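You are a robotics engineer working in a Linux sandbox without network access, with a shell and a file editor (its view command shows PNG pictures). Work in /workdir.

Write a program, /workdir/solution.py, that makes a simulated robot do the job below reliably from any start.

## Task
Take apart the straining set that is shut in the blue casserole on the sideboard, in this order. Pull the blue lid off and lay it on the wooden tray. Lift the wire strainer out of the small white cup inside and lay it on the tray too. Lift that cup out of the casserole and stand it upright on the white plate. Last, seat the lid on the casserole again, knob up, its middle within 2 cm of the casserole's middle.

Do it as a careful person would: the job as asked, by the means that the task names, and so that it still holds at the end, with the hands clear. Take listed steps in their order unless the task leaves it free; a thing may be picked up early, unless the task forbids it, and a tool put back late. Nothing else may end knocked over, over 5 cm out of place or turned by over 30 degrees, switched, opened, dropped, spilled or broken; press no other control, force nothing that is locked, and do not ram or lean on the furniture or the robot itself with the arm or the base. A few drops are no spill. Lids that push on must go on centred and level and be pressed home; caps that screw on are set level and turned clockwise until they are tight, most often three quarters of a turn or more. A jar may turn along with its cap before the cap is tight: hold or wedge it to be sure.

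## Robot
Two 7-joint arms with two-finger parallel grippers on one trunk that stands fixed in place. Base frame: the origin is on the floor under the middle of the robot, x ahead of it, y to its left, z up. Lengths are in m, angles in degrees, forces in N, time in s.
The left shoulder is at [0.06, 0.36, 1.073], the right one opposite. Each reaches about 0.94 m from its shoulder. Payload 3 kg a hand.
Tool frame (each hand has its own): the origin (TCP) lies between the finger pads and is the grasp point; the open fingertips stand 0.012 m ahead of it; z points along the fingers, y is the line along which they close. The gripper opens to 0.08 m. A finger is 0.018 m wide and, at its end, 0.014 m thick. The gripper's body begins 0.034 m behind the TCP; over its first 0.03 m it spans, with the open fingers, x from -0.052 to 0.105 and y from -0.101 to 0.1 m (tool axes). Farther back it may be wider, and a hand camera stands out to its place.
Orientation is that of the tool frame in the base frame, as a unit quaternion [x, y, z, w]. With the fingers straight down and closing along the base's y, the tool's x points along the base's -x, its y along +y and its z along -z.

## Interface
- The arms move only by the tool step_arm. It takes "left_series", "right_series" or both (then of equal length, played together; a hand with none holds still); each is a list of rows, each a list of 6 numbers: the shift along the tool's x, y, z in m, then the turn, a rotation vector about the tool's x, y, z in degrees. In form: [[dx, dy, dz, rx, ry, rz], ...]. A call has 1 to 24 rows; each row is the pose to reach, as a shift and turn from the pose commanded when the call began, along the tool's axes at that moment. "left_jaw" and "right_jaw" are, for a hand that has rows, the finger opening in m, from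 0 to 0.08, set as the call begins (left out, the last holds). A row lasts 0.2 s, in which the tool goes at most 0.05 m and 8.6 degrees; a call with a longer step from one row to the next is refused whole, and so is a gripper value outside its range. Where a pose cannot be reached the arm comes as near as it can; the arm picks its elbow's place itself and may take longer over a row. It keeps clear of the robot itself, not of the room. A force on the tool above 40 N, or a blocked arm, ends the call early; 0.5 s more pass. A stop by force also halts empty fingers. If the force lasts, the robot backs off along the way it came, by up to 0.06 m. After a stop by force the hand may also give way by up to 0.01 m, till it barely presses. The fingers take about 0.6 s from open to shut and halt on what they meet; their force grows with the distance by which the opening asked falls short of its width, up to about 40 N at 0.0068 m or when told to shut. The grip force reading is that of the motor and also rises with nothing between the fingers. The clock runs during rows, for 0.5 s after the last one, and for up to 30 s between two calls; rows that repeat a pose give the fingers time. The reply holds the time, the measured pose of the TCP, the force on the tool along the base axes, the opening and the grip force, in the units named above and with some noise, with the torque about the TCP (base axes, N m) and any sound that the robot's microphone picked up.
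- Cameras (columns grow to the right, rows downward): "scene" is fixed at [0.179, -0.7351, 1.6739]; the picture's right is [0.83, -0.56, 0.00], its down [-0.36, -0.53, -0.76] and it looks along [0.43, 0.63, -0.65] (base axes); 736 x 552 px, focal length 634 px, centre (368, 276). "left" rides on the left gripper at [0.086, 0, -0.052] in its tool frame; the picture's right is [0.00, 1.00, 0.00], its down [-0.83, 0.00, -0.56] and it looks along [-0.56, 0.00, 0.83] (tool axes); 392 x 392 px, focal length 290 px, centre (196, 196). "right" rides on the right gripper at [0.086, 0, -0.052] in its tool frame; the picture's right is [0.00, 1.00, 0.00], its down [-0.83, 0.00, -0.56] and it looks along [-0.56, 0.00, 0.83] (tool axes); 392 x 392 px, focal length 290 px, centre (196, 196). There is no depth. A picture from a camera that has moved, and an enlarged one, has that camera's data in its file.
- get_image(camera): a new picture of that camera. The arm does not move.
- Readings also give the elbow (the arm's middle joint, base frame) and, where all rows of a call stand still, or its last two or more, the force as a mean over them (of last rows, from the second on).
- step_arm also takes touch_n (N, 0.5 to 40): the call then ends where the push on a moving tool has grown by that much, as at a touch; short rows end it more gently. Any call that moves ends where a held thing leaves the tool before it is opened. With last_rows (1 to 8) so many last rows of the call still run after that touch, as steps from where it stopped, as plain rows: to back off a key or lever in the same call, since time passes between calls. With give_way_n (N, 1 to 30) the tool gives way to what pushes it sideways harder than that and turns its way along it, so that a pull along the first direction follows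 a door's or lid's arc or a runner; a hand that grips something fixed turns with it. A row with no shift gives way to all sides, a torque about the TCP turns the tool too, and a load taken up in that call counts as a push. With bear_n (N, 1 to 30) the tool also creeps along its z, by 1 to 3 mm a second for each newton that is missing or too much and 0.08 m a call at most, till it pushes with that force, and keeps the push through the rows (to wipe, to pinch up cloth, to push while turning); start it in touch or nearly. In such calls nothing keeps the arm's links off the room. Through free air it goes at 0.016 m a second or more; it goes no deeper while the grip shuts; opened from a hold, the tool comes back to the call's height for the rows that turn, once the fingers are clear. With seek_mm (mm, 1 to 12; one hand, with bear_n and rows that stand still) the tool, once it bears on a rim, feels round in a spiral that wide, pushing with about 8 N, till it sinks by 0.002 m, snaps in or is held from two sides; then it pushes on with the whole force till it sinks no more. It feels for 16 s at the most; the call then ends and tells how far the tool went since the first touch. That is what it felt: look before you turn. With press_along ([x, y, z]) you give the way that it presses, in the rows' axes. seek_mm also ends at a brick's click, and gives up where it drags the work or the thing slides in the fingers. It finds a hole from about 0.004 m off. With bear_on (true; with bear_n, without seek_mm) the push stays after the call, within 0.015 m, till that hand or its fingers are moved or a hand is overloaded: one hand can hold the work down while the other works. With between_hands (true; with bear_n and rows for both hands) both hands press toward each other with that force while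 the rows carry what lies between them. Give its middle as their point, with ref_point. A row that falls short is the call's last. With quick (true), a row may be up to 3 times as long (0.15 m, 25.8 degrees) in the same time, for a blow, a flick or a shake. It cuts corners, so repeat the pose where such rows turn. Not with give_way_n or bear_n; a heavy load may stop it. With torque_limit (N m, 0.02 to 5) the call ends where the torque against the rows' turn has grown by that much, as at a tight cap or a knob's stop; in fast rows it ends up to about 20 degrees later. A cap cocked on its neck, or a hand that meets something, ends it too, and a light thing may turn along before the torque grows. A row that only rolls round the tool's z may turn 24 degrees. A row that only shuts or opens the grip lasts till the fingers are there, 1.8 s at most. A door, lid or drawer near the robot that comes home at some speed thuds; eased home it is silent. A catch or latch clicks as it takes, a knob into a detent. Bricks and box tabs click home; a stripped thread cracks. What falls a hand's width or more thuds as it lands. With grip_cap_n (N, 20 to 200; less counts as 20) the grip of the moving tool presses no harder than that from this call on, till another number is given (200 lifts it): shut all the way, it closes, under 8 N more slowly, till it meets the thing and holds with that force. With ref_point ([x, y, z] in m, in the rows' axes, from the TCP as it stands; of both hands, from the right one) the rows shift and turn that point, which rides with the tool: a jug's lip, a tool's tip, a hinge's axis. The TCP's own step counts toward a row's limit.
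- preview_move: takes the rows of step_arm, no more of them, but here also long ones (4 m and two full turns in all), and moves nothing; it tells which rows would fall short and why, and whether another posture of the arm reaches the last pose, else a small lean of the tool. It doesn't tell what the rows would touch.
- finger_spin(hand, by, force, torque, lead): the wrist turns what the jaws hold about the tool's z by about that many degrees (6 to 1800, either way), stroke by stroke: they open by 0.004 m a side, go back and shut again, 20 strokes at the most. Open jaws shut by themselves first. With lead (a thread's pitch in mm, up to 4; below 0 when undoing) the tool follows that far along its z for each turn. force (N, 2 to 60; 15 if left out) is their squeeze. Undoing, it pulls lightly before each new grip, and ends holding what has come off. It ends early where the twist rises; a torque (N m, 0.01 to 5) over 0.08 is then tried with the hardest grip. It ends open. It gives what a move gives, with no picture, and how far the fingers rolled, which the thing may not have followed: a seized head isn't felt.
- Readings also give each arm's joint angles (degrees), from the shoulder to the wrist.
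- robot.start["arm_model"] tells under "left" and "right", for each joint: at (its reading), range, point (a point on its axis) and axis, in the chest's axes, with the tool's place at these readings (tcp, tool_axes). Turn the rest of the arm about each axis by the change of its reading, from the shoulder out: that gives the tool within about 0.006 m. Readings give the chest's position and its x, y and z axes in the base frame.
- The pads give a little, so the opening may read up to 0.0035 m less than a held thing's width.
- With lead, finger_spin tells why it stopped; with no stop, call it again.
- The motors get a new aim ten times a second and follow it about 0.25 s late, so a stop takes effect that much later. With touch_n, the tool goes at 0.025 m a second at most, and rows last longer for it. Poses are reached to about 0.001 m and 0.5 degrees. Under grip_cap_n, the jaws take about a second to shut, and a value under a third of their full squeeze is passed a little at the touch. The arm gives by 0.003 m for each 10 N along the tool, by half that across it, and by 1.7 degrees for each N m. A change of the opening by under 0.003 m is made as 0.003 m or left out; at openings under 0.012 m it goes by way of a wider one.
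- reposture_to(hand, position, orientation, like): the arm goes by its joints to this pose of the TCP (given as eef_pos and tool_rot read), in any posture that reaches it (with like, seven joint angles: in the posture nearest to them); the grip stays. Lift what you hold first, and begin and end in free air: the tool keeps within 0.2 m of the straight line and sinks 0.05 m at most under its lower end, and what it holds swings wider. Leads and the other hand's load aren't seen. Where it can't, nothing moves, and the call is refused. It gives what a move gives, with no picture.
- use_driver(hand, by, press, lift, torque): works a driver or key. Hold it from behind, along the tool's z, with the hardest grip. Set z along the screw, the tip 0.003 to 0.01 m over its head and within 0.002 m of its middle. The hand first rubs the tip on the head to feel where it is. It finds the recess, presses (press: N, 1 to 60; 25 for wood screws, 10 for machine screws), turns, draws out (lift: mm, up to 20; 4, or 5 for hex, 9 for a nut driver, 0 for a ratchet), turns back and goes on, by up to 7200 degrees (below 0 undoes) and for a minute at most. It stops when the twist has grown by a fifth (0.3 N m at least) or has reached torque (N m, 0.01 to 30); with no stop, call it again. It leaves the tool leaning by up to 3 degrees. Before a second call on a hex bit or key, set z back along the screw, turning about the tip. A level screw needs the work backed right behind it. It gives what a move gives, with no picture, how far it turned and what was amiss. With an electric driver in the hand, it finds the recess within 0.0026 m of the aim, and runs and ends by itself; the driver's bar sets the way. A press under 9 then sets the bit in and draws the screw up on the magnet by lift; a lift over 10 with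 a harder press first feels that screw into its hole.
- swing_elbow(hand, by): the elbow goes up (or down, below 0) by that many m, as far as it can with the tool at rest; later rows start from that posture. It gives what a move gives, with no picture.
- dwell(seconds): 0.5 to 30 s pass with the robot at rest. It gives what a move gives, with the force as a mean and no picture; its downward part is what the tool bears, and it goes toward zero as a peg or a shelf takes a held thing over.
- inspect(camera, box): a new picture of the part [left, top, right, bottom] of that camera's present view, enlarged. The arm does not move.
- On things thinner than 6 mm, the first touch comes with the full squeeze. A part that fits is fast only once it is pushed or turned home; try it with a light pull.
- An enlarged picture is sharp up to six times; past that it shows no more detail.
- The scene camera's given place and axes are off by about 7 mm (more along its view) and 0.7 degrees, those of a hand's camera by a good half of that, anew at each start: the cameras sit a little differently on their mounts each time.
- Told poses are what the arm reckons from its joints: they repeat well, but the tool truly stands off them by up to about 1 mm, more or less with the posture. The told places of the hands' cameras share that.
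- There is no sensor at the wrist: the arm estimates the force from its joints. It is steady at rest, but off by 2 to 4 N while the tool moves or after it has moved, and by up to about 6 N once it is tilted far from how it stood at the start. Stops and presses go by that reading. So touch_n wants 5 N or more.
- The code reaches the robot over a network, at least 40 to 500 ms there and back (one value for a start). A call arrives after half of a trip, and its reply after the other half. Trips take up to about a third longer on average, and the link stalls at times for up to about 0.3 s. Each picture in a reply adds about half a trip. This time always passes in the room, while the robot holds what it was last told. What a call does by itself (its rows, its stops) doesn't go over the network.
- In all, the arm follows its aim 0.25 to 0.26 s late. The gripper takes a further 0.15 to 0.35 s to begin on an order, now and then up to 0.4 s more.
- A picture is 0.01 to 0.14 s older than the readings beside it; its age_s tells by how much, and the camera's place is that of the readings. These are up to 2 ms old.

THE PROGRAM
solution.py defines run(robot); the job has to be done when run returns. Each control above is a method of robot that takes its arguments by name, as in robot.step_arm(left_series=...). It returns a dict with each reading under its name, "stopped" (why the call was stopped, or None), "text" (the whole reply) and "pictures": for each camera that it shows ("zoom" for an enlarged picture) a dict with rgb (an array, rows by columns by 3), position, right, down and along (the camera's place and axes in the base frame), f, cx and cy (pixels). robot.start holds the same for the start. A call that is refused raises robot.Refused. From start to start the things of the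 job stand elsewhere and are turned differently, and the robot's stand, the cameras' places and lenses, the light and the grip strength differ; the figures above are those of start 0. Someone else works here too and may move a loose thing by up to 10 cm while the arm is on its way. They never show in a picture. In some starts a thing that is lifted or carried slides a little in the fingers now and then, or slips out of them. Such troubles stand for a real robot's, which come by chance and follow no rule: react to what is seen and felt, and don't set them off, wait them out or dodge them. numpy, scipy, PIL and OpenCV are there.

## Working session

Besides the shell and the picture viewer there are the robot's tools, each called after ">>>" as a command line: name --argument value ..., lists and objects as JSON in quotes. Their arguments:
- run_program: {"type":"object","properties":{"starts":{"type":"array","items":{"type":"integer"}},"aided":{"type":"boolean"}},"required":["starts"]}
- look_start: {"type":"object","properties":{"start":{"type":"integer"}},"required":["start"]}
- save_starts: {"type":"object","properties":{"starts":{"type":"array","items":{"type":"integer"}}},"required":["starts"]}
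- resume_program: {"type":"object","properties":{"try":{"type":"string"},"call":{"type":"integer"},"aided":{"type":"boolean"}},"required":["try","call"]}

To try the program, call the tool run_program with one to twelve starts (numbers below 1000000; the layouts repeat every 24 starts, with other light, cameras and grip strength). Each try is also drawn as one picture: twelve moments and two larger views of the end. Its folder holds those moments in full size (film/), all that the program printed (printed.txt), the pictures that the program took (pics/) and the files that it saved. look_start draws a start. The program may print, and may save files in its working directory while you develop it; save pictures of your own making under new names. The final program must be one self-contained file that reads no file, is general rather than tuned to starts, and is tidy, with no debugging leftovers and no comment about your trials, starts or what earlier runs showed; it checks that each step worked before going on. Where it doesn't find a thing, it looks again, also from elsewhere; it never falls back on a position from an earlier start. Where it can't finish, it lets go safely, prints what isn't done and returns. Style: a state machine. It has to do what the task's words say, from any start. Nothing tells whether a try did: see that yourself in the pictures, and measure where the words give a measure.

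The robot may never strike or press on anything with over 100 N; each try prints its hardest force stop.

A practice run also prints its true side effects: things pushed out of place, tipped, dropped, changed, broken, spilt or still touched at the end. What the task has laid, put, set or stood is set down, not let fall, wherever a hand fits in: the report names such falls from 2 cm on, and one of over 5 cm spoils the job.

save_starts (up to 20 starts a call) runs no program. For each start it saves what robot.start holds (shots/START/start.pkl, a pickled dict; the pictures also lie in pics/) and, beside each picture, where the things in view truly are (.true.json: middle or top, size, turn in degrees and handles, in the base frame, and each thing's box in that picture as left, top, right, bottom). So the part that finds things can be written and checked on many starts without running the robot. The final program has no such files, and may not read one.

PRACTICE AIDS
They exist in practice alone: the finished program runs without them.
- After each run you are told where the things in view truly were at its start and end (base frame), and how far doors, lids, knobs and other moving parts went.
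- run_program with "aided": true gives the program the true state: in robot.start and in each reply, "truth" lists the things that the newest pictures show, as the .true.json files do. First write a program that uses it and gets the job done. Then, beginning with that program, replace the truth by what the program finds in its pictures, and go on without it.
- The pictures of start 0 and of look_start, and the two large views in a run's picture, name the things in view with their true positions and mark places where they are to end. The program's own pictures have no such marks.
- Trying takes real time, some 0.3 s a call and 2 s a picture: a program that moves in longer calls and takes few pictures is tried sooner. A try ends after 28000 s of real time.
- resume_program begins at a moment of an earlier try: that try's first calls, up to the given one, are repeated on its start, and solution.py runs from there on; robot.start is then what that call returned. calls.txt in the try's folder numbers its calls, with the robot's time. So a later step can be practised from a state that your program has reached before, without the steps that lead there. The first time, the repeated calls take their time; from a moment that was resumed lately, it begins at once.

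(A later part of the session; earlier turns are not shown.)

```bash
cd /workdir && cat src/3_sight.py src/4_hand.py
```

```text
# --------------------------------------------------------------------------- sight

MOUNT_LEEWAY = np.array([0.003] * 3 + [0.3] * 3)    # how far a hand's camera may sit off
# The least likeness and support at which a thing counts as found.
CONVINCING = {"lid": (0.6, 0.6), "casserole": (0.2, 0.7), "plate": (1.2, 0.6),
              "cup": (0.25, 0.5), "tray": (0.7, 0.5), "strainer": (0.45, 0.55)}
LEAST_SEEN = 0.25           # of a thing's outline, summed over the views


class View:
    """One picture, with its camera and the image measures that outlines are fitted to."""

    def __init__(self, camera, picture, mounts):
        self.camera = camera
        self.mounts = mounts        # by camera: how it truly sits against what is told
        axes = np.array([picture["right"], picture["down"], picture["along"]]).T
        self.told = make_pose(picture["position"], Rotation.from_matrix(axes))
        self.focal = picture["f"]
        self.centre = np.array([picture["cx"], picture["cy"]], np.float32) - 0.5
        self.rgb = picture["rgb"]
        self.free = np.ones(self.rgb.shape[:2], np.float32)
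        self.cache = {}

        tone = cv2.GaussianBlur(np.sqrt(self.rgb / np.float32(255)), (0, 0), 0.8)
        dx = cv2.Sobel(tone, cv2.CV_32F, 1, 0) / 8
        dy = cv2.Sobel(tone, cv2.CV_32F, 0, 1) / 8
        self.energy = (dx * dx + dy * dy).sum(-1)
        self.grain = 6 * float(np.quantile(self.energy, 0.4)) + 2e-5
        # Edge directions as doubled angles, so that both flanks of a wire agree.
        self.direction = np.dstack([(dy * dy - dx * dx).sum(-1), -2 * (dx * dy).sum(-1)])

    @property
    def pose(self):
        return self.told @ self.mounts[self.camera]

    def pixels(self, points):
        """Picture places of points in the camera's frame; far off for those behind it."""
        depth = points[..., 2:]
        places = self.centre + self.focal * points[..., :2] / np.maximum(depth, 0.01)
        return np.where(depth > 0.01, places, np.float32(-1e4))

    def hide(self, points, radius):
        """Leave out of all fits what lies behind a convex body about these points."""
        local = transform(inverse(self.pose), points)
        local = local[local[:, 2] > 0.02]
        if len(local):
            spread = (local[:, None] + circle(radius, count=12)[0]).reshape(-1, 3)
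            outline = cv2.convexHull(self.pixels(spread).clip(-3e4, 3e4).astype(np.int32))
            cv2.fillConvexPoly(self.free, outline, 0.0)

    def colour(self, name):
        """How much each pixel is of that kind, from 0 to 1, and whether it is free."""
        if name not in self.cache:
            smooth = cv2.GaussianBlur(self.rgb.astype(np.float32), (0, 0), 2)
            red, green, blue = np.moveaxis(np.log(smooth + 4), -1, 0)
            if name == "blue":
                share = ramp(blue - red, 0.45, 0.65) * ramp(blue - green, 0.02, 0.14)
            elif name == "wood":
                share = ramp(red - blue, 0.28, 0.45) * ramp(red - green, -0.14, -0.04)
            elif name == "white":
                share = ramp(green, 4.2, 4.6) * ramp(abs(blue - green + 0.05), 0.24, 0.14)
            elif name == "dark":
                share = ramp(green, 4.3, 3.9)
            else:
                aligned = np.linalg.norm(cv2.GaussianBlur(self.direction, (0, 0), 3), axis=-1)
                jumbled = cv2.GaussianBlur(self.energy, (0, 0), 3) - aligned
                share = ramp(jumbled / self.grain, 0.5, 3.0)
            self.cache[name] = np.dstack([share, self.free]).astype(np.float32)
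        return self.cache[name]

    def edges(self, blur, distance, even):
        """The edge field, blurred by so many metres at that distance, and what is free.

        With even, faint and strong edges count alike.
        """
        level = max(round(2 * np.log2(blur * self.focal / max(distance, 0.05))), -1)
        if (level, even) not in self.cache:
            sigma = 2 ** (level / 2)
            power = self.energy + self.grain
            scale = max(1.0, sigma / 2) / power if even else 1 / np.sqrt(power * self.grain)
            flow = cv2.GaussianBlur(self.direction * (scale * self.free)[..., None], (0, 0), sigma)
            self.cache[level, even] = np.dstack([flow, self.free]).astype(np.float32)
        return self.cache[level, even]


def sample(image, places):
    places = places.astype(np.float32)
    return cv2.remap(image, places[..., 0], places[..., 1], cv2.INTER_LINEAR)


def outline_in(view, shape, poses, every=1):
    """Picture places and directions of a shape's outline, and which of it faces the camera."""
    local = (inverse(view.pose) @ poses).astype(np.float32)
    turned = np.swapaxes(local[..., :3, :3], -1, -2)
    points = transform(local, shape.points[::every].astype(np.float32))
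    tangents = shape.tangents[::every].astype(np.float32) @ turned
    facing = (shape.facing[::every].astype(np.float32) @ turned * points).sum(-1) <= 0
    along = unit(tangents[..., :2] * points[..., 2:] - points[..., :2] * tangents[..., 2:])
    return view.pixels(points), along, facing


def agreement(flow, along):
    """How well the sampled edge field runs along the given directions."""
    x, y = along[..., 0], along[..., 1]
    return flow[..., 0] * (x * x - y * y) + flow[..., 1] * 2 * x * y


def distance_from(view, poses):
    return float(np.median(np.linalg.norm(place_of(poses) - place_of(view.pose), axis=-1)))


def likeness(shape, poses, views, blur, every=1):
    """For each pose, how much the pictures look as if the shape stood there."""
    if len(poses) > 8000:
        return np.concatenate([likeness(shape, part, views, blur, every)
                               for part in np.array_split(poses, len(poses) // 4000)])
    found, seen = 0.0, 0.15 * len(shape.points[::every])
    for view in views:
        places, along, facing = outline_in(view, shape, poses, every)
        flow = sample(view.edges(blur, distance_from(view, poses), True), places)
        found = found + (np.minimum(agreement(flow, along), 0.9) * facing).sum(-1)
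        seen = seen + (np.maximum(flow[..., 2], 0.25) * facing).sum(-1)
    score = found / seen
    for points, colour, weight in shape.patches:
        found, seen = 0.0, 0.15 * len(points)
        for view in views:
            local = (inverse(view.pose) @ poses).astype(np.float32)
            share = sample(view.colour(colour), view.pixels(transform(local, points)))
            found = found + (share[..., 0] * share[..., 1]).sum(-1)
            seen = seen + share[..., 1].sum(-1)
        score = score + weight * found / seen
    return score


def nearest_edges(view, shape, pose, reach):
    """For each outline point, the best edge across it within so many pixels."""
    places, along, facing = outline_in(view, shape, pose)
    across = np.c_[-along[:, 1], along[:, 0]]
    offsets = span(reach + 0.5, 0.5)
    flow = sample(view.edges(shape.fine, distance_from(view, pose), False),
                  places[:, None] + offsets[:, None] * across[:, None])
    strength = agreement(flow, along[:, None])
    best = strength[:, 1:-1].argmax(1) + 1
    before, peak, after = (strength[np.arange(len(best)), best + k] for k in (-1, 0, 1))
    offset = offsets[best] + 0.25 * (before - after) / np.minimum(before - 2 * peak + after, -1e-6)
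    seen = facing & (flow[..., 2].min(1) > 0.99)
    good = seen & (peak > 0.35) & (peak >= np.maximum(before, after))
    return places + offset[:, None] * across, across, good, seen


def solve(sightings, mounts=None):
    """Least-squares fit of outlines to matched edges; returns the poses.

    A sighting is (shape, pose, freedom, matches), and a match is (view, its nearest_edges).
    If the cameras' mounts are given, these are fitted too.
    """
    cameras = list(mounts or ())
    leeway = np.array([sighting[2] for sighting in sightings]
                      + [MOUNT_LEEWAY * (2 if name == "scene" else 1) for name in cameras])
    loose = leeway > 0

    def poses_for(values):
        steps = np.zeros(leeway.shape)
        steps[loose] = values * leeway[loose]
        for camera, step in zip(cameras, steps[len(sightings):]):
            mounts[camera] = nudge(np.eye(4), step)
        return [nudge(sighting[1], step) for sighting, step in zip(sightings, steps)]

    def misfit(values):
        errors = [np.zeros(0)]
        for pose, (shape, _, _, matches) in zip(poses_for(values), sightings):
            for view, (target, across, good, _) in matches:
                places = view.pixels(transform(inverse(view.pose) @ pose, shape.points))
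                errors.append(dot(places - target, across)[good])
        errors = np.concatenate(errors)
        return np.r_[values, 0.7 * np.sign(errors) * np.sqrt(np.log1p((errors / 0.7) ** 2))]

    return poses_for(least_squares(misfit, np.zeros(loose.sum()), max_nfev=40, ftol=1e-4).x)


def fit(shape, pose, freedom, views):
    """Draw a pose that is nearly right onto the edges."""
    for reach in (4, 2.5, 2):
        matches = [(view, nearest_edges(view, shape, pose, reach)) for view in views]
        pose = solve([(shape, pose, freedom, matches)])[0]
    return pose


def support(shape, pose, views):
    """The share of the visible outline that lies on edges, and how much of it is visible."""
    matches = [nearest_edges(view, shape, pose, 2) for view in views]
    good = sum(match[2].sum() for match in matches)
    seen = sum(match[3].sum() for match in matches)
    return good / max(seen, 1), seen / len(shape.points)


def search(shape, seeds, freedom, views, keep=6):
    """The pose near one of the seeds that matches the pictures best, and its likeness."""
    random = np.random.default_rng(0)
    scores = likeness(shape, seeds, views, shape.coarse, every=2)
    best = []
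    while len(best) < keep and scores.max() > -np.inf:
        best.append(seeds[scores.argmax()])
        apart = np.linalg.norm(place_of(seeds) - place_of(best[-1]), axis=-1)
        scores[apart < 3 * shape.coarse] = -np.inf
    best = np.array(best)
    for scale in np.geomspace(1, 0.12, 9):
        steps = random.normal(size=(len(best), 120, 6)) * freedom * scale
        steps[:, 0] = 0
        tries = nudge(best[:, None], steps)
        blur = max(shape.coarse * scale, shape.fine, 0.002)
        scores = likeness(shape, tries.reshape(-1, 4, 4), views, blur).reshape(len(best), -1)
        best = tries[np.arange(len(best)), scores.argmax(1)]
    return best[scores.max(1).argmax()], scores.max()


def locate(name, views, guesses, radius, sliding=False, rough=False):
    """The thing's pose within that radius of one of the guesses, or None if it isn't seen.

    With sliding it keeps the guess's height and slope; with rough, the cameras need not agree.
    """
    shape, freedom = SHAPES[name], FREEDOM[name] * (SLIDING if sliding else 1)
    x, y = grid(*[span(radius, 1.5 * freedom[0])] * 2)
    near = np.hypot(x, y) <= radius + freedom[0]
    seeds = (shift(x[near], y[near])[:, None] @ guesses).reshape(-1, 4, 4)
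    pose, score = search(shape, seeds, freedom, views)
    pose = fit(shape, pose, freedom, views)
    share, seen = support(shape, pose, views)
    for view in views:
        view.cache.clear()
    least_score, least_share = CONVINCING[name]
    found = score >= least_score and seen >= LEAST_SEEN and (rough or share >= least_share)
    return pose if found else None


def adjust_cameras(guesses, views, mounts):
    """Fit the cameras' mounts and the poses of the named things to many views at once.

    Returns the poses by name, or None if the pictures do not agree.
    """
    sightings = []
    for name, guess in guesses.items():
        shape, matches = SHAPES[name], []
        for view in views:
            seeming = locate(name, [view], guess[None], 0.06, sliding=True, rough=True)
            if seeming is not None:
                seeming = fit(shape, seeming, FREEDOM[name] + (0, 0, 0.005, 1, 1, 0), [view])
                matches.append((view, nearest_edges(view, shape, seeming, 2)))
        if len(matches) < 2:
            return None
        sightings.append((shape, guess, 2 * FREEDOM[name] * SLIDING, matches))
    poses = solve(sightings, mounts)
    for pose, (shape, _, _, matches) in zip(poses, sightings):
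        for camera in {view.camera for view, _ in matches}:
            share, seen = support(shape, pose, [v for v, _ in matches if v.camera == camera])
            if seen > 0.8 and share < 0.6:
                return None
    return dict(zip(guesses, poses))


# ------------------------------------------------------------------- hand and arm

SIDE = {"left": 1, "right": -1}
OTHER = {"left": "right", "right": "left"}
DOWN = turn(y=180)                                  # a tool with its fingers straight down
CAMERA = shift(0.086, 0, -0.052) @ turn(y=-34)      # on the tool; z is the line of sight
UPPER_ARM, FOREARM, FOREARM_BEND = 0.3266, 0.3928, 12.1
WRIST_BACK, WRIST_ASIDE = 0.207, 0.088

PALM = np.r_[box((-0.02, 0.02), np.linspace(-0.101, 0.101, 17), [-0.034]),
             box((-0.028, 0.028), (-0.102, 0.102), (-0.06, -0.085, -0.11)),
             box((-0.052, -0.035), (-0.013, 0.013), [-0.045]),
             box([-0.052], (-0.013, 0.013), (-0.064, -0.082))]
LENS = np.array([(x, y, z) for y in (-0.013, 0.013) for x, z in
                 ((0.077, -0.061), (0.096, -0.047), (0.103, -0.057), (0.111, -0.067))])
CUFF = np.r_[circle(0.05, -0.11, 8)[0], circle(0.06, -0.17, 8)[0], circle(0.06, -0.29, 8)[0]]
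HAND = np.r_[PALM, LENS, CUFF]
CORNERS = np.r_[box((-0.02, 0.02), (-0.101, 0.101), [-0.034]), box([0], (-0.06, 0.06), [-0.034]),
                [(0.105, 0, -0.05), (0, 0, -0.29)]]


def finger(side, opening):
    """Points on one finger, in the tool's frame."""
    points = np.r_[box((-0.009, 0, 0.009), (0, 0.007, 0.014), [0.012]),
                   box((-0.009, 0.009), [0.016], [-0.006]),
                   box((-0.011, 0.011), (0, 0.026), (-0.024, -0.034))]
    return (points + (0, opening / 2, 0)) * (1, side, 1)


def shoulder_of(hand):
    return np.array([0.06, 0.36 * SIDE[hand], 1.073])


def bearing_of(hand, points):
    """Direction from the shoulder, seen from above."""
    offset = points - shoulder_of(hand)
    return np.degrees(np.arctan2(offset[..., 1], offset[..., 0]))


def posture(hand, tools):
    """For tool poses, with the elbow up: the wrist's place, the last joint's angle, and
    how much reach is to spare (joint limits count too, at 2 mm a degree)."""
    axis, up = tools[..., :3, 2], np.array([0, 0, 1.0])
    flange = place_of(tools) - WRIST_BACK * axis - shoulder_of(hand)
    forearm = outward = unit(flange * (1, 1, 0))
    for _ in range(4):
        aside = unit(forearm - dot(forearm, axis)[..., None] * axis)
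        wrist = flange - WRIST_ASIDE * aside
        length = np.linalg.norm(wrist, axis=-1)
        cosine = (FOREARM ** 2 + length ** 2 - UPPER_ARM ** 2) / (2 * FOREARM * length)
        slope = (np.arcsin(wrist[..., 2] / length) - np.arccos(cosine.clip(-1, 1))
                 - np.radians(FOREARM_BEND))[..., None]
        forearm = np.cos(slope) * unit(wrist * (1, 1, 0)) + np.sin(slope) * up
    bend = np.degrees(np.arccos(dot(forearm, axis).clip(-1, 1))) * np.sign(dot(aside, outward))
    twist = np.degrees(np.arctan2(-dot(aside, tools[..., :3, 1]), -dot(aside, tools[..., :3, 0])))
    twist = wrap(SIDE[hand] * twist, -45)
    spare = np.min([UPPER_ARM + FOREARM - 0.003 - length, length - 0.245,
                    0.002 * (bend - 12), 0.002 * (152 - abs(twist + 45))], axis=0)
    return wrist + shoulder_of(hand), twist, spare


def looking(target, heading, slant, distance):
    """Tool poses whose camera looks at the target, slant degrees off the vertical."""
    return (shift(*target) @ turn(z=heading) @ DOWN @ turn(y=-slant) @ shift(z=-distance)
            @ inverse(CAMERA))


def heading_and_lean(pose):
    """An orientation as a turn about the vertical and then a level rotation vector."""
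    _, _, z, w = Rotation.from_matrix(pose[:3, :3]).as_quat()
    heading = 2 * np.degrees(np.arctan2(z, w))
    return heading, rotation_vector(pose @ turn(z=-heading))


def route(hand, start, end, pace, hold=DOWN):
    """Tool poses along a straight line, turning the way round that the last joint allows.

    With a hold, what is held that way leans no more in between than at the ends.
    """
    ends, hold = np.array([start, end]), shift(*-place_of(hold)) @ hold
    (heading, lean), (last_heading, last_lean) = map(heading_and_lean, ends @ inverse(hold))
    twists, bearings = posture(hand, ends)[1], bearing_of(hand, place_of(ends))
    turning = wrap(last_heading - heading, np.diff(SIDE[hand] * twists + bearings)[0])
    travel, leaning = place_of(end) - place_of(start), last_lean - lean
    count = 1 + int(max(np.linalg.norm(travel) / pace, np.linalg.norm([turning, *leaning]) / 7))
    share = np.arange(1, count + 1) / count
    return (shift(*(place_of(start) + share[:, None] * travel).T)
            @ turn(*(lean + share[:, None] * leaning).T) @ turn(z=heading + share * turning) @ hold)
```

```bash
cd /workdir && cat src/5_plan.py src/6_body.py
```

```text
# ------------------------------------------------------------------------ planning

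CARRY_HEIGHT = TOP + 0.185      # of the TCP: what it holds then clears the casserole
OPENING = {"lid": 0.076, "strainer": 0.032, "cup": 0.03}
MOVED = 0.12                    # how far from where it was last seen a thing is looked for first
MOST_SPOTS = 2000               # that are tried for the strainer


@dataclass
class Plan:
    """Tool poses for one transfer; hold is the tool's pose in the held thing's frame."""
    hand: str
    cost: float
    hold: np.ndarray
    grasp: np.ndarray
    release: np.ndarray


def strain(margin, ample):
    """A cost that is 0 for an ample margin and grows without bound as the margin vanishes."""
    share = np.clip(margin / ample, 1e-9, 1)
    return np.where(margin > 0, share - 1 - np.log(share), np.inf)


def arm_cost(hand, tools):
    _, twist, spare = posture(hand, tools)
    return 2 * strain(spare, 0.04) + (twist / 200) ** 2


def reach_cost(hand, places):
    """A rough measure of how hard it is to work at these places."""
    return 3 * strain(0.86 - np.linalg.norm((places - shoulder_of(hand))[:, :2], axis=1), 0.1)


def hover(tools, least=0.03):
    """The poses straight above these, at the height for carrying or so much higher."""
    return raised(tools, np.maximum(CARRY_HEIGHT - tools[..., 2, 3], least))


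def backed(tools):
    """The poses a little above these, from which the fingers slide along their pads."""
    across = tools[..., :3, 1]
    upward = unit((0, 0, 1) - across * across[..., 2:])
    return shift(*np.moveaxis(0.02 * upward, -1, 0)) @ tools


def grips(name):
    """Ways to hold a thing, as the tool's poses in its frame, and what they cost.

    The lid is held by its knob, the cup by its wall and the strainer by its handle.
    """
    out, up, way, tilt, roll = grid(*{
        "lid": ([0], [KNOB_GRIP], [0], span(50, 5), [0]),
        "cup": ([CUP_WALL], [-CUP_GRIP], (-90, 90), span(30, 6), [0]),
        "strainer": (SIEVE_GRIPS, [0.003], (0, 180), span(36, 6), span(24, 4))}[name])
    holds = shift(out, 0, up) @ turn(z=way) @ turn(x=roll) @ DOWN @ turn(y=tilt)
    fits = SHAPES[name].distance(np.eye(4), transform(holds, np.r_[PALM, LENS])).min(-1) > 0.004
    return holds[fits], ((tilt / 40) ** 2 + (roll / 24) ** 2 + 10 * out)[fits]


def margin_in_tray(points):
    """How far outlines, given in the tray's frame, keep from its walls."""
    return (TRAY_INSIDE - abs(points[..., :2])).min((-2, -1))


def spots_in_tray(name, height, step, headings):
    """Poses of a thing within the tray, in its frame, with their outlines and costs."""
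    x, y, heading = grid(span(TRAY_INSIDE[0], step[0]), span(TRAY_INSIDE[1], step[1]), headings)
    spots = shift(x, y, TRAY_FLOOR + height) @ turn(z=heading)
    outlines = transform(spots, SHAPES[name].points[::2])
    cost = 3 * strain(margin_in_tray(outlines) - 0.005, 0.013)
    fits = np.isfinite(cost)
    return spots[fits], outlines[fits], cost[fits]


TRAY_SPOTS = {"lid": spots_in_tray("lid", LID_SKIRT, (0.01, 0.005), [0]),
              "strainer": spots_in_tray("strainer", SIEVE_DEPTH, (0.008, 0.008), range(0, 360, 10))}


def is_seated(lid):
    """Whether a lid at this pose lies fully down on the casserole, all round."""
    heights = transform(lid, circle(LID_RADIUS)[0])[:, 2]
    return abs(heights - TOP - POT_RIM - LID_SEATED).max() < 0.0035


class Layout:
    """Where the things are believed to be, and how the hands may go among them."""

    def __init__(self, lid, plate, tray):
        pot = raised(lid, -LID_SEATED)
        hidden = raised(pot, -POT_RIM / 2)
        self.poses = {"lid": lid, "casserole": pot, "plate": plate, "tray": tray,
                      "cup": hidden, "strainer": hidden}
        self.on = dict.fromkeys(("lid", "cup", "strainer"), "casserole")

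    def place(self, name):
        return place_of(self.poses[name])

    def nearer_hand(self, *names):
        """The hand that has the shorter way to the farthest of these things."""
        places = np.array([self.place(name) for name in names])
        return min(SIDE, key=lambda hand: np.linalg.norm(places - shoulder_of(hand), axis=1).max())

    def covers(self, name, other):
        return gap_xy(self.poses[name], self.poses[other]) < 0.12

    def with_riders(self, name):
        return [name] + [rider for rider, base in self.on.items() if base == name]

    def note(self, name, pose, views):
        """Take in where a thing was found, and what else the same views show near it."""
        if name == "lid" and is_seated(pose):
            self.update("casserole", shift(*pose[:2, 3], TOP + POT_RIM))
        hidden = {name, "strainer"}
        if gap_xy(pose if name == "lid" else self.poses["lid"], self.poses["casserole"]) < 0.12:
            hidden.add("casserole")
        if self.on["cup"] != "plate" and name != "strainer":
            hidden.add("cup")
        for other in ("casserole", "plate", "tray", "lid", "cup"):
            thought = self.poses[other]
            if other not in hidden and support(SHAPES[other], thought, views)[1] > 1:
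                guesses = stances(other, place_of(thought)) if other == "cup" else thought[None]
                seen = locate(other, views, guesses, MOVED, sliding=True)
                if seen is not None and SHAPES[other].misfit(seen, thought) > 0.004:
                    self.update(other, seen)
        self.update(name, pose)
        if name in self.on:
            self.on[name] = self.base_of(name)

    def update(self, name, pose):
        """Note a thing's new pose; what rests on it goes along."""
        motion = pose @ inverse(self.poses[name])
        for rider, base in self.on.items():
            if base == name:
                self.poses[rider] = motion @ self.poses[rider]
        self.poses[name] = pose

    def base_of(self, name):
        """What a thing rests well on, or None if it is askew or anywhere else."""
        pose = self.poses[name]
        in_tray = transform(inverse(self.poses["tray"]) @ pose, SHAPES[name].points)
        height, lean = pose[2, 3] - TOP, lean_of(pose)
        if name == "lid":
            if is_seated(pose):
                return "casserole"
            flat = abs(height - TRAY_FLOOR - LID_SKIRT) < 0.005 and lean < 3
            return "tray" if flat and margin_in_tray(in_tray) > -0.004 else None
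        if gap_xy(pose, self.poses["casserole"]) < 0.11:
            return "casserole"
        if name == "strainer":
            outline = transform(pose, SHAPES[name].points)
            flat = (height < TRAY_FLOOR + SIEVE_DEPTH + 0.008
                    and SHAPES["lid"].distance(self.poses["lid"], outline, flat=True).min() > -0.002)
            return "tray" if flat and margin_in_tray(in_tray) > -0.004 else None
        upright = abs(height - PLATE_FLOOR - CUP_HEIGHT) < 0.005 and lean < 5
        return "plate" if upright and gap_xy(pose, self.poses["plate"]) < 0.03 else None

    def room(self, points):
        """How far points lie within the outline round the robot and the things.

        The walls are not looked for, but they cannot be inside of that outline.
        """
        corners = [shoulder_of(hand) + circle(0.3, count=12)[0] for hand in SIDE]
        corners += [transform(self.poses[name], SHAPES[name].points[::4])
                    for name in ("casserole", "plate")]
        corners += [transform(self.poses["tray"], box((-0.23, 0.23), (-0.155, 0.155), [0]))]
        sides = ConvexHull(np.concatenate(corners)[:, :2]).equations
        return -(points[..., :2] @ sides[:, :2].T + sides[:, 2]).max(-1)

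    def clearance(self, points, but=None):
        """How far points are from the sideboard's top and from the things."""
        return np.min([points[..., 2] - TOP] + [SHAPES[name].distance(pose, points)
                      for name, pose in self.poses.items() if name != but], axis=0)

    def cramp(self, points, name):
        """How little room a hand with these points has, at the things and at the walls."""
        return (4 * strain(self.clearance(points, name).min(-1) - 0.002, 0.018)
                + 3 * strain(self.room(points).min(-1) + 0.03, 0.05))

    def cost(self, hand, tools, name=None):
        """How awkward tool poses are, with the fingers open round the named thing."""
        cost = arm_cost(hand, tools)
        if name:
            cost = np.maximum(cost, arm_cost(hand, hover(tools)))
        able = np.isfinite(cost)
        tools = tools[able]
        body = np.concatenate([transform(poses, HAND) for poses in (tools, backed(tools))], axis=1)
        fingers = transform(tools, np.concatenate(
            [finger(side, OPENING.get(name, 0.08)) for side in (-1, 1)]))
        cost[able] += (self.cramp(body, name)
                       + 2 * strain(self.clearance(fingers, name).min(-1), 0.008)
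                       + 4 * strain(self.clearance(posture(hand, tools)[0], name) - 0.072, 0.018))
        return cost

    def lookouts(self, hand, target, distance, swings):
        """Tool poses for pictures of the target, from about these sides of the arm's line."""
        swing, slant, stretch = grid(span(90, 10), (20, 27, 34, 42, 50, 58), (1, 1.2, 1.5, 2, 2.5))
        tools = looking(target, bearing_of(hand, target) + swing, slant, distance * stretch)
        cost = self.cost(hand, tools) + ((slant - 30) / 20) ** 2 + 3 * (stretch - 1)
        cost[tools[:, 2, 3] < CARRY_HEIGHT + 0.02] = np.inf
        if not np.isfinite(cost.min()):
            return []
        return [tools[np.argmin(cost + ((swing - wanted) / 30) ** 2)] for wanted in swings]

    def tray_spots(self, name):
        """Where a thing has room on the tray beside the other one, and what that costs."""
        tray, other = self.poses["tray"], "lid" if name == "strainer" else "strainer"
        spots, outlines, cost = TRAY_SPOTS[name]
        if self.on[other] == "tray":
            gap = SHAPES[other].distance(inverse(tray) @ self.poses[other], outlines, flat=True)
            cost = cost + 3 * strain(gap.min(-1) - 0.005, 0.025)
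        elif name == "lid":
            cost = cost + self.cost_to_strainer(spots)
        return tray @ spots[np.isfinite(cost)], cost[np.isfinite(cost)]

    def cost_to_strainer(self, lids):
        """For spots of the lid on the tray, how awkward the strainer's best spot then is."""
        spots, outlines, cost = TRAY_SPOTS["strainer"]
        handles = place_of(self.poses["tray"] @ spots @ shift(x=SIEVE_GRIPS[0]))
        cost = cost + np.minimum(reach_cost("left", handles), reach_cost("right", handles))
        outlines, cost = outlines[np.isfinite(cost), :, :2], cost[np.isfinite(cost)]
        gaps = (np.linalg.norm(outlines - lid[:2, 3], axis=-1).min(-1) - LID_RADIUS for lid in lids)
        return np.array([np.min(cost + 3 * strain(gap - 0.005, 0.025), initial=30) for gap in gaps])

    def rests(self, name, goal, hand):
        """Poses in which a hand may set a thing down on its goal, and what they cost."""
        turns = turn(z=np.arange(0, 360, 10))
        extra = np.zeros(len(turns))
        if goal == "casserole":
            spots, cost = raised(self.poses[goal], LID_SEATED)[None], np.zeros(1)
        elif goal == "plate":
            x, y = grid(span(0.012, 0.012), span(0.012, 0.012))
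            spots = self.poses[goal] @ shift(x, y, PLATE_FLOOR - PLATE_RIM + CUP_HEIGHT)
            cost = np.hypot(x, y) / 0.02
        else:
            spots, cost = self.tray_spots(name)
        if name == "strainer":
            # It rests on its round bowl, so the handle may be a little raised or rolled.
            raising, roll = grid((0, 6, 12), span(16, 8))
            turns = turn(y=SIEVE_PITCH - raising) @ turn(x=roll)
            extra = (raising / 8) ** 2 + (roll / 12) ** 2
            handles = place_of(spots @ shift(x=SIEVE_GRIPS[0]))
            chance = np.random.default_rng(0).random(len(spots))
            likely = np.argsort(cost + reach_cost(hand, handles) + chance)[:MOST_SPOTS]
            spots, cost = spots[likely], cost[likely]
        return (spots[:, None] @ turns).reshape(-1, 4, 4), (cost[:, None] + extra).ravel()

    def release(self, hand, name, hold, rests):
        """The best tool pose to set a thing down in, held that way, and its cost."""
        tools, cost = rests[0] @ hold, rests[1]
        if len(tools) == 0:
            return None, np.inf
        rough = cost + arm_cost(hand, tools) + self.cramp(transform(tools, CORNERS), name)
        likely = np.argsort(rough)[:200]
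        tools, cost = tools[likely], cost[likely] + self.cost(hand, tools[likely], name)
        return tools[cost.argmin()], cost.min()

    def plan(self, name, goal):
        """The least awkward way to take a thing to its goal, or None if there is none."""
        holds, hold_costs = grips(name)
        spins = turn(z=np.arange(0, 360, 6) if SHAPES[name].round else [0])
        grasps = self.poses[name] @ spins @ holds[:, None]
        options = [Plan(hand, costs.min() + hold_cost, hold, tools[costs.argmin()], None)
                   for hand in SIDE for hold, hold_cost, tools, costs
                   in zip(holds, hold_costs, grasps, self.cost(hand, grasps, name))]
        rests = {hand: self.rests(name, goal, hand) for hand in SIDE}
        best, least = None, np.inf
        for option in sorted(options, key=lambda option: option.cost):
            poses, costs = rests[option.hand]
            cheap = option.cost + costs < least
            option.release, cost = self.release(option.hand, name, option.hold,
                                                (poses[cheap], costs[cheap]))
            if option.cost + cost < least:
                best, least = option, option.cost + cost
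        return best


# ----------------------------------------------------------------------- the robot

FREE_PACE, CARRY_PACE, LIFT_PACE = 0.04, 0.025, 0.01    # m in each row
CAREFUL_PACE, TOUCH_PACE = 0.005, 0.002
TOUCH = 7.0                 # the push that ends a careful move
MOST_ROWS = 24


class Trouble(Exception):
    """A step did not work; the message says how."""


class Body:
    """The arms and the cameras, with the newest readings."""

    def __init__(self, robot):
        self.robot = robot
        self.readings = dict(robot.start)
        self.mounts = {camera: np.eye(4) for camera in ("scene", *SIDE)}

    def tool(self, hand):
        return make_pose(self.readings[f"{hand}_eef_pos"],
                         Rotation.from_quat(self.readings[f"{hand}_tool_rot"]))

    def height(self, hand):
        return self.readings[f"{hand}_eef_pos"][2]

    def width(self, hand):
        return self.readings[f"{hand}_gripper_width"]

    def upward_force(self, hand):
        return self.readings[f"{hand}_force"][2]

    def miss(self, hand, target):
        """How far the tool is from a pose, a degree counting as a millimetre."""
        step = inverse(self.tool(hand)) @ target
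        return max(np.linalg.norm(place_of(step)), 0.001 * np.linalg.norm(rotation_vector(step)))

    def play(self, hand, poses, **options):
        """One call through the first of these poses; returns why it was stopped, if it was."""
        rows = [[*place_of(step).tolist(), *rotation_vector(step).tolist()]
                for step in inverse(self.tool(hand)) @ poses[:MOST_ROWS]]
        reply = self.robot.step_arm(**{f"{hand}_series": rows}, **options)
        self.readings.update(reply)
        return reply["stopped"]

    def move(self, hand, target, pace=FREE_PACE, within=0.005, hold=DOWN):
        """Go to a pose through free air."""
        for _ in range(5):
            if self.miss(hand, target) < within:
                return
            stopped = self.play(hand, route(hand, self.tool(hand), target, pace, hold))
            if stopped:
                raise Trouble(f"the {hand} hand was stopped: {stopped}")
        if self.miss(hand, target) > max(within, 0.005):
            raise Trouble(f"the {hand} hand did not get to its place")

    def rise(self, hand, pace=FREE_PACE):
        """Go straight up to the height for carrying."""
        missing = max(CARRY_HEIGHT - self.height(hand), 0)
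        self.move(hand, raised(self.tool(hand), missing), pace, within=0.008)

    def sink(self, hand, target, pace):
        """Go down to a pose, or till something is in the way; tells whether it got there."""
        for _ in range(8):
            before = self.height(hand)
            stopped = self.play(hand, route(hand, self.tool(hand), target, pace), touch_n=TOUCH)
            if self.height(hand) < target[2, 3] + 0.002:
                return True
            if stopped and self.height(hand) > before - 0.002:
                break
        return False

    def lower(self, hand, target):
        """Sink to a pose, most gently at the end; returns the height that is still left."""
        if self.sink(hand, backed(target), CAREFUL_PACE):
            self.sink(hand, target, TOUCH_PACE)
        return self.height(hand) - target[2, 3]

    def press(self, hand, force, deepest):
        """Sink in small steps till the upward force reads that much, at most to that height."""
        for _ in range(20):
            if self.upward_force(hand) >= force or self.height(hand) <= deepest:
                break
            self.play(hand, np.array([raised(self.tool(hand), -0.0015)] * 2))
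        return self.upward_force(hand) >= force

    def set_fingers(self, hand, opening):
        if abs(self.width(hand) - opening) > 0.005:
            self.play(hand, np.array([self.tool(hand)] * 5), **{f"{hand}_jaw": opening})

    def picture(self, camera):
        """A new view, with the robot's own parts left out of it."""
        reply = self.robot.get_image(camera=camera)
        self.readings.update(reply)
        view = View(camera, reply["pictures"][camera], self.mounts)
        for hand in SIDE:
            tool = self.tool(hand)
            for side in (-1, 1):
                view.hide(transform(tool, finger(side, self.width(hand))), 0.003)
            if hand != camera:
                joints = (shoulder_of(hand), self.readings[f"{hand}_elbow"],
                          posture(hand, tool)[0], place_of(tool @ shift(z=-WRIST_BACK)))
                for start, end in zip(joints, joints[1:]):
                    view.hide(np.linspace(start, end, 8), 0.085)
                view.hide(transform(tool, HAND), 0.012)
        return view

    def glance(self):
        """A view from each camera."""
        return [self.picture(camera) for camera in self.mounts]

    def park(self, hand, target):
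        """Take a hand back to its own side, with its camera on the target."""
        place = np.array([0.24, 0.4 * SIDE[hand], 1.27])
        x, y, z = target - place
        slant = min(np.degrees(np.arctan2(np.hypot(x, y), -z)), 55)
        self.rise(hand)
        self.move(hand, looking(place, np.degrees(np.arctan2(y, x)), slant, 0.0), within=0.025)
```

```bash
cd /workdir && cat src/7_job.py tools/dev_tail.py tools/build.py tools/short.sh tools/lib.py tools/showloc.py
```

```text
# ------------------------------------------------------------------------- the job

@dataclass(frozen=True)
class Step:
    thing: str
    goal: str
    words: str


STEPS = (Step("lid", "tray", "lay the lid on the tray"),
         Step("strainer", "tray", "lay the strainer on the tray"),
         Step("cup", "plate", "stand the cup on the plate"),
         Step("lid", "casserole", "seat the lid on the casserole"))

HELD_WIDTH = {"lid": (0.03, 0.046), "strainer": (0.006, 0.024), "cup": (0.001, 0.012)}
WEIGHT = {"lid": 12.5, "strainer": 0.5, "cup": 2.0}
SEATING_PUSH = 12.0         # on the lid, to press it home
MOST_TROUBLES = 8           # in one step


class State(Enum):
    SURVEY = auto()
    CALIBRATE = auto()
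    LOOK = auto()
    GRASP = auto()
    CARRY = auto()
    SET_DOWN = auto()
    CHECK = auto()
    RECOVER = auto()
    FINAL_CHECK = auto()
    FINISH = auto()
    DONE = auto()


class Job:
    """The state machine. Each state is a method that returns the next state."""

    def __init__(self, robot):
        self.body = Body(robot)
        self.failures = (Trouble, robot.Refused)
        self.layout = None
        self.calibrated = False
        self.todo = list(STEPS)
        self.troubles = []      # those of the present step
        self.plan = None
        self.holding = False

    def run(self):
        state = State.SURVEY
        while state is not State.DONE:
            try:
                state = getattr(self, state.name.lower())()
            except self.failures as trouble:
                self.troubles.append(str(trouble))
                state = State.RECOVER if len(self.troubles) < MOST_TROUBLES else State.FINISH

    # ---- states

    def survey(self):
        """Find the shut casserole, the plate and the tray roughly, with all cameras."""
        if self.troubles:
            for hand in SIDE:
                self.body.park(hand, (0.7, 0.4 * (len(self.troubles) % 3 - 1), TOP))
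        views = self.body.glance()
        found = {}
        for name in ("lid", "plate", "tray"):
            guesses = stances(name, (0.65, -0.1))[:1 if name == "lid" else None]
            found[name] = locate(name, views, guesses, 0.8, sliding=True, rough=True)
            if found[name] is None:
                raise Trouble(f"the {name} is not to be seen")
        self.layout = Layout(**found)
        return State.CALIBRATE

    def calibrate(self):
        """Look at the three from all round, and fit their poses and the cameras' mounts."""
        views = []
        for hand, name in (("left", "plate"), ("left", "lid"), ("right", "tray"), ("right", "lid")):
            views += self.views_of(name, self.layout.place(name), hand)
            views.append(self.body.picture("scene"))
        rough = {name: self.layout.poses[name] for name in ("lid", "plate", "tray")}
        poses = adjust_cameras(rough, views, self.body.mounts)
        if poses is None:
            raise Trouble("the pictures do not agree")
        self.layout = Layout(**poses)
        self.calibrated = True
        return State.LOOK

    def look(self):
        """Find the step's thing from near by and choose how to take it."""
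        layout, step = self.layout, self.todo[0]
        covered = step.goal == "casserole" and layout.covers("lid", "casserole")
        if (step.goal == "casserole" or self.troubles) and not covered:
            self.find(step.goal, layout.nearer_hand(step.goal, step.thing))
        self.find(step.thing, layout.nearer_hand(step.goal, step.thing))
        self.plan = layout.plan(step.thing, step.goal)
        if self.plan is None:
            raise Trouble(f"no hand has room or reach to {step.words}")
        return State.GRASP

    def grasp(self):
        """Make sure from above that the thing is still there, take it and lift it."""
        body, plan, step = self.body, self.plan, self.todo[0]
        name, hand = step.thing, plan.hand
        body.park(OTHER[hand], self.layout.place(step.goal))
        body.set_fingers(hand, OPENING[name])
        body.move(hand, hover(plan.grasp, 0.08))
        if self.has_moved(name, [body.picture(hand)]):
            raise Trouble(f"the {name} has been moved")
        if body.lower(hand, plan.grasp) > 0.004:
            raise Trouble(f"the hand met something on its way to the {name}")
        body.set_fingers(hand, 0.0)
        self.holding = True
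        self.check_grip()
        body.move(hand, hover(plan.grasp), LIFT_PACE)
        self.check_grip()
        self.layout.on[name] = None
        return State.CARRY

    def carry(self):
        """Bring the thing over its goal, and make sure that the goal is still there."""
        body, layout, plan, step = self.body, self.layout, self.plan, self.todo[0]
        for _ in range(4):
            body.move(plan.hand, hover(plan.release), CARRY_PACE, 0.002, plan.hold)
            self.check_grip()
            views = body.glance()
            for view in views:
                view.hide(transform(self.held_pose(), bulk_of(step.thing)), 0.004)
            if not any([self.has_moved(name, views) for name in layout.with_riders(step.goal)]):
                return State.SET_DOWN
            rests = layout.rests(step.thing, step.goal, plan.hand)
            plan.release, cost = layout.release(plan.hand, step.thing, plan.hold, rests)
            if not np.isfinite(cost):
                raise Trouble(f"the {step.goal} is out of reach with this grip")
        raise Trouble(f"the {step.goal} does not stay in one place")

    def set_down(self):
        """Lower the thing till its goal bears it, and let go."""
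        body, plan, step = self.body, self.plan, self.todo[0]
        hanging = body.upward_force(plan.hand)
        if body.lower(plan.hand, plan.release) > 0.018:
            raise Trouble(f"the {step.thing} met something on its way down")
        self.check_grip()
        push = SEATING_PUSH if step.goal == "casserole" else 2.0
        body.press(plan.hand, hanging + WEIGHT[step.thing] + push, plan.release[2, 3] - 0.008)
        self.let_go()
        return State.CHECK

    def check(self):
        """See that the thing rests where it should."""
        step = self.todo[0]
        self.find(step.thing, self.plan.hand)
        if not self.is_done(step):
            raise Trouble(f"the {step.thing} does not rest well on the {step.goal}")
        self.todo.pop(0)
        self.troubles = []
        return State.LOOK if self.todo else State.FINAL_CHECK

    def recover(self):
        """Empty and raise the hands, to begin the step again."""
        self.put_back()
        for hand in SIDE:
            self.withdraw(hand)
        if not self.calibrated:
            return State.SURVEY
        return State.LOOK if self.todo else State.FINAL_CHECK

    def final_check(self):
        """See that the strainer and the cup still rest where they were put."""
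        for step in STEPS[1:3]:
            self.find(step.thing, self.layout.nearer_hand(step.thing))
        self.todo = [step for step in STEPS[1:] if not self.is_done(step)]
        return State.LOOK if self.todo else State.FINISH

    def finish(self):
        """Leave the hands empty and clear, and tell what is not done."""
        try:
            self.put_back()
            for hand in SIDE:
                self.withdraw(hand)
                self.body.park(hand, (0.7, 0, TOP))
        except self.failures as trouble:
            print(f"The hands are not parked: {trouble}.")
        if self.todo:
            print(f"Not done: {'; '.join(step.words for step in self.todo)}."
                  f" Last trouble: {self.troubles[-1]}.")
        elif len(self.troubles) >= MOST_TROUBLES:
            print(f"All steps were done, but the last check was not: {self.troubles[-1]}.")
        else:
            print("Done.")
        return State.DONE

    # ---- looking

    def views_of(self, name, place, hand, stretch=1.0):
        """Pictures of a thing's place from several sides, by that hand if it gets there."""
        distance, swings = {"tray": (0.48, (-30, 30)), "plate": (0.3, (0,))}.get(
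            name, (0.29, (-55, 0, 55)))
        for hand in (hand, OTHER[hand]):
            lookouts = self.layout.lookouts(hand, place, distance * stretch, swings)
            if lookouts:
                break
        self.body.park(OTHER[hand], place)
        self.body.rise(hand)
        self.body.set_fingers(hand, 0.08)
        views = []
        for tool in lookouts:
            self.body.move(hand, tool, within=0.01)
            views.append(self.body.picture(hand))
        return views or self.body.glance()

    def find(self, name, hand):
        """Find a thing from near by: where it was last, then in wider rounds."""
        layout = self.layout
        rounds = [(name, hand, 1.0), (name, OTHER[hand], 1.5)]
        rounds += [(other, layout.nearer_hand(other), 1.5)
                   for other in ("casserole", "tray", "plate")]
        for near, watcher, stretch in rounds:
            place = layout.place(near)
            views = self.views_of(name, place, watcher, stretch)
            pose = locate(name, views, stances(name, place), MOVED * stretch ** 2)
            if pose is not None and (stretch > 1 or gap_xy(pose, shift(*place)) > 0.075):
                views = self.views_of(name, place_of(pose), hand)
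                pose = locate(name, views, pose[None], 0.03)
            if pose is not None:
                layout.note(name, pose, views)
                return
        raise Trouble(f"the {name} is not to be found")

    def has_moved(self, name, views):
        """Tells whether the views show a thing elsewhere than thought, and notes it there.

        A thing that should be in sight and is not counts as a trouble. Once it has been
        looked for from near by a few times, those looks are trusted more than these.
        """
        shape, thought = SHAPES[name], self.layout.poses[name]
        guesses = thought @ turn(z=[0] if shape.round else span(30, 10))
        seen = locate(name, views, guesses, MOVED, sliding=True)
        if seen is None:
            if support(shape, thought, views)[1] >= LEAST_SEEN and len(self.troubles) < 3:
                raise Trouble(f"the {name} is no longer where it was")
            return False
        moved = shape.misfit(seen, thought) > 0.006 and len(self.troubles) < 5
        if moved:
            self.layout.update(name, seen)
        return moved

    def is_done(self, step):
        return self.layout.on[step.thing] == step.goal

    # ---- handling

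    def held_pose(self):
        return self.body.tool(self.plan.hand) @ inverse(self.plan.hold)

    def check_grip(self):
        name = self.todo[0].thing
        narrowest, widest = HELD_WIDTH[name]
        if not narrowest <= self.body.width(self.plan.hand) <= widest:
            raise Trouble(f"the {name} is not in the fingers")

    def withdraw(self, hand):
        """Slide the fingers out from among the things, and rise."""
        if self.body.height(hand) < CARRY_HEIGHT - 0.01:
            self.body.move(hand, backed(self.body.tool(hand)), LIFT_PACE)
            self.body.rise(hand, CARRY_PACE)

    def let_go(self):
        """Open the fingers and rise clear; the thing is noted where it was left."""
        name, hand = self.todo[0].thing, self.plan.hand
        self.layout.poses[name] = self.held_pose()
        self.layout.on[name] = None
        self.body.set_fingers(hand, OPENING[name])
        self.holding = False
        self.withdraw(hand)

    def put_back(self):
        """Set down what is still held where it was taken from, or note where it was lost."""
        if not self.holding:
            return
        body, plan, name = self.body, self.plan, self.todo[0].thing
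        if body.width(plan.hand) < HELD_WIDTH[name][0]:
            x, y, _ = place_of(self.held_pose()) - self.layout.place(name)
            self.layout.poses[name] = shift(x, y) @ self.layout.poses[name]
            self.layout.on[name] = None
            self.holding = False
            return
        with suppress(*self.failures):
            if gap_xy(body.tool(plan.hand), plan.grasp) > 0.005:
                body.rise(plan.hand, LIFT_PACE)
                body.move(plan.hand, hover(plan.grasp), CARRY_PACE, 0.002, plan.hold)
        lowest = raised(body.tool(plan.hand), TOP + 0.02 - body.height(plan.hand))
        body.sink(plan.hand, lowest, TOUCH_PACE)
        self.let_go()


def run(robot):
    Job(robot).run()


# ======================================================================= dev wrapper
import pickle as _pickle, time as _time, traceback as _tb
_LOG = open("log.txt", "w")
_REC = {"views": [], "locates": []}
def _log(*a):
    print(*a, file=_LOG); _LOG.flush()
def _p(pose):
    if pose is None: return "None"
    e = Rotation.from_matrix(pose[:3, :3]).as_euler("ZYX", degrees=True)
    return "[%.4f %.4f %.4f | %.1f %.1f %.1f]" % (*pose[:3, 3], *e)
_TN = {"lid": "casserole lid", "tray": "wooden tray", "plate": "white plate", "casserole": "casserole", "strainer": "tea strainer", "cup": "ramekin"}
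_TRUTH = {}
class _Robot:
    def __init__(s, r): s.r = r; s.start = r.start; s.Refused = r.Refused; s.n = 0
    def __getattr__(s, name):
        def call(**k):
            s.n += 1
            try: rep = getattr(s.r, name)(**k)
            except s.r.Refused as e:
                _log("  #%d REFUSED" % s.n, name, e); raise
            for t in rep.get("truth") or []: _TRUTH[t["name"]] = t
            if name == "step_arm":
                h = "left" if "left_series" in k else "right"
                _log("  #%d t%.1f %s rows %d %s pos %s F %s T %s w %.4f g %.0f J6,7 %s %s" % (s.n, rep["clock"], h, len(k[h + "_series"]), {a: b for a, b in k.items() if "series" not in a}, rep[h + "_eef_pos"], rep[h + "_force"], rep[h + "_ft_torque"], rep[h + "_gripper_width"], rep[h + "_grasp_force"], rep[h + "_joint angles"][5:], "STOP " + rep["stopped"][11:75] if rep["stopped"] else ""))
                extra = [a for a in rep if not a.startswith(("left", "right", "chest")) and a not in ("stopped", "text", "clock", "pictures", "truth") and not a.startswith("stopped")]
                if extra: _log("     extra", {a: rep[a] for a in extra})
                if any(w in rep["text"] for w in ("short", "sound", "hear", "thud")): _log("     text", [l for l in rep["text"].split("\n") if any(w in l for w in ("short", "sound", "hear", "thud"))])
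            else:
                _log("  #%d %s %s" % (s.n, name, k))
            return rep
        return call
_picture = Body.picture
def _rec_picture(self, camera, *a, **k):
    v = _picture(self, camera, *a, **k); v.index = len(_REC["views"]); v.call = self.robot.n
    _REC["views"].append(dict(camera=camera, picture=dict(self.readings["pictures"][camera]), call=v.call, truth=self.readings.get("truth")))
    job = _JOB[0]
    if job.holding and self.readings.get("truth"):
        name = job.todo[0].thing
        for T in self.readings["truth"]:
            if T["name"] == _TN[name] and camera == job.plan.hand:
                _log("  HELD", name, "thought", _p(job.held_pose()), "true", T["centre"], T["foot_top_z"], T["tilt"], T["yaw"])
    return v
Body.picture = _rec_picture
_search, _locate, _last = search, locate, {}
def search(*a, **k):
    r = _search(*a, **k); _last["s"] = r; return r
def locate(name, views, guesses, radius, *a, **k):
    t0 = _time.time()
    r = _locate(name, views, guesses, radius, *a, **k)
    p = _last["s"][0] if r is None else r
    T = _TRUTH.get(_TN[name])
    err = "" if not T else "true %s %s tilt %s err %.1f %.1f" % (T["centre"], T["foot_top_z"], T["tilt"], *(1e3 * (p[:2, 3] - T["centre"][:2])))
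    _log("  LOCATE %s views %s r %.2f %s %s -> %s %s score %.2f sup %.2f seen %.2f %s %.1fs" % (name, [v.index for v in views], radius, a, k, "MISS" if r is None else "ok", _p(p), _last["s"][1], *support(SHAPES[name], p, views), err, _time.time() - t0))
    for v in views: v.cache.clear()
    _REC["locates"].append(dict(name=name, views=[v.index for v in views], free=[np.packbits(v.free > 0.5) for v in views], guesses=guesses, radius=radius, a=a, k=k, pose=p, ok=r is not None, mounts=dict(views[0].mounts), truth=dict(_TRUTH)))
    return r
def _wrap(name):
    f = getattr(Job, name)
    def g(self):
        _log("==", name.upper(), self.todo[0].words if self.todo else "", "t=%.0f" % self.body.readings["clock"])
        try: r = f(self)
        except Exception as e:
            _log("!! TROUBLE", name, repr(e)); _REC.setdefault("troubles", []).append("%s: %s" % (name, e)); raise
        if name == "calibrate":
            _log("  mounts", {c: _p(m) for c, m in self.body.mounts.items()})
        if name in ("calibrate", "check", "final_check"):
            _log("  layout", {n: _p(p) for n, p in self.layout.poses.items()}, self.layout.on)
        if name in ("look", "carry") and self.plan:
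            p = self.plan; _log("  plan", p.hand, "cost %.1f" % p.cost, "hold", _p(p.hold), "grasp", _p(p.grasp), "release", _p(p.release), "rest", _p(p.release @ inverse(p.hold)))
        return r
    setattr(Job, name, g)
for _s in State:
    if _s is not State.DONE: _wrap(_s.name.lower())
_JOB, _init = [], Job.__init__
def _job_init(self, robot): _init(self, robot); _JOB.append(self)
Job.__init__ = _job_init
_run = run
def run(robot):
    try: _run(_Robot(robot))
    except Exception:
        _log(_tb.format_exc()); print(_tb.format_exc()[-600:])
    import resource; _log("MB", resource.getrusage(0).ru_maxrss / 1e3, "cpu", _time.process_time())
    _pickle.dump(_REC, open("rec.pkl", "wb"))
    if _REC.get("troubles"): print("; ".join(_REC["troubles"])[:700])
import sys,glob
s=''.join(open(f).read() for f in sorted(glob.glob('/workdir/src/*.py')))
if 'dev' in sys.argv: s+=open('/workdir/tools/dev_tail.py').read()
for a in sys.argv[2:]: s+=open(a).read()
open('/workdir/solution.py','w').write(s)
compile(s,'solution.py','exec'); print(len(s.split('\n')),'lines')
#!/bin/bash
grep -v "get_image" $1/log.txt | sed -e "s/{'sliding': True}/slide/; s/() //; s/{} //; s/ J6,7//; s/'//g" | cut -c1-${2:-250}
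import glob,types,sys,pickle
def build(): return ''.join(open(f).read() for f in sorted(glob.glob('/workdir/src/*.py')))
S=types.ModuleType('S'); sys.modules['S']=S
exec(compile(build(),'S','exec'),S.__dict__)
"""showloc.py run idx... : draw locate records"""
import sys,pickle; sys.path.insert(0,'/workdir/tools')
from lib import S; from S import *
from draw import draw
from montage import grid as G
def load(run): return pickle.load(open(f'/workdir/runs/{run}/rec.pkl','rb'))
def views_of(R,L):
    V=[]
    for i,f in zip(L['views'],L['free']):
        d=R['views'][i]; v=View(d['camera'],d['picture'],dict(L['mounts']))
        v.free=np.unpackbits(f)[:v.free.size].reshape(v.free.shape).astype(np.float32); v.index=i; V.append(v)
    return V
if __name__=='__main__':
    ims=[]
    for a in sys.argv[1:]:
        if '_start' in a: R=load(a); continue
        name,first=a.split(':')
        L=[L for L in R['locates'] if L['name']==name and L['views'][0]==int(first)][-1]
        for v in views_of(R,L):
            k=2
            im=draw(v,[(name,L['pose'],(0,0,255))],k)
            if v.camera=='scene':
                c=v.pixels(transform(inverse(v.pose),place_of(L['pose'])[None]))[0]*k
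                x,y=int(np.clip(c[0]-392,0,im.shape[1]-784)),int(np.clip(c[1]-392,0,im.shape[0]-784)); im=im[y:y+784,x:x+784].copy()
            im=cv2.resize(im,(620,620),interpolation=cv2.INTER_AREA)
            cv2.putText(im,f'{name} {v.index} {v.camera}',(5,18),0,.6,(0,255,255),1); ims.append(im)
    cv2.imwrite('/workdir/view/m.png',G(ims,3))
```

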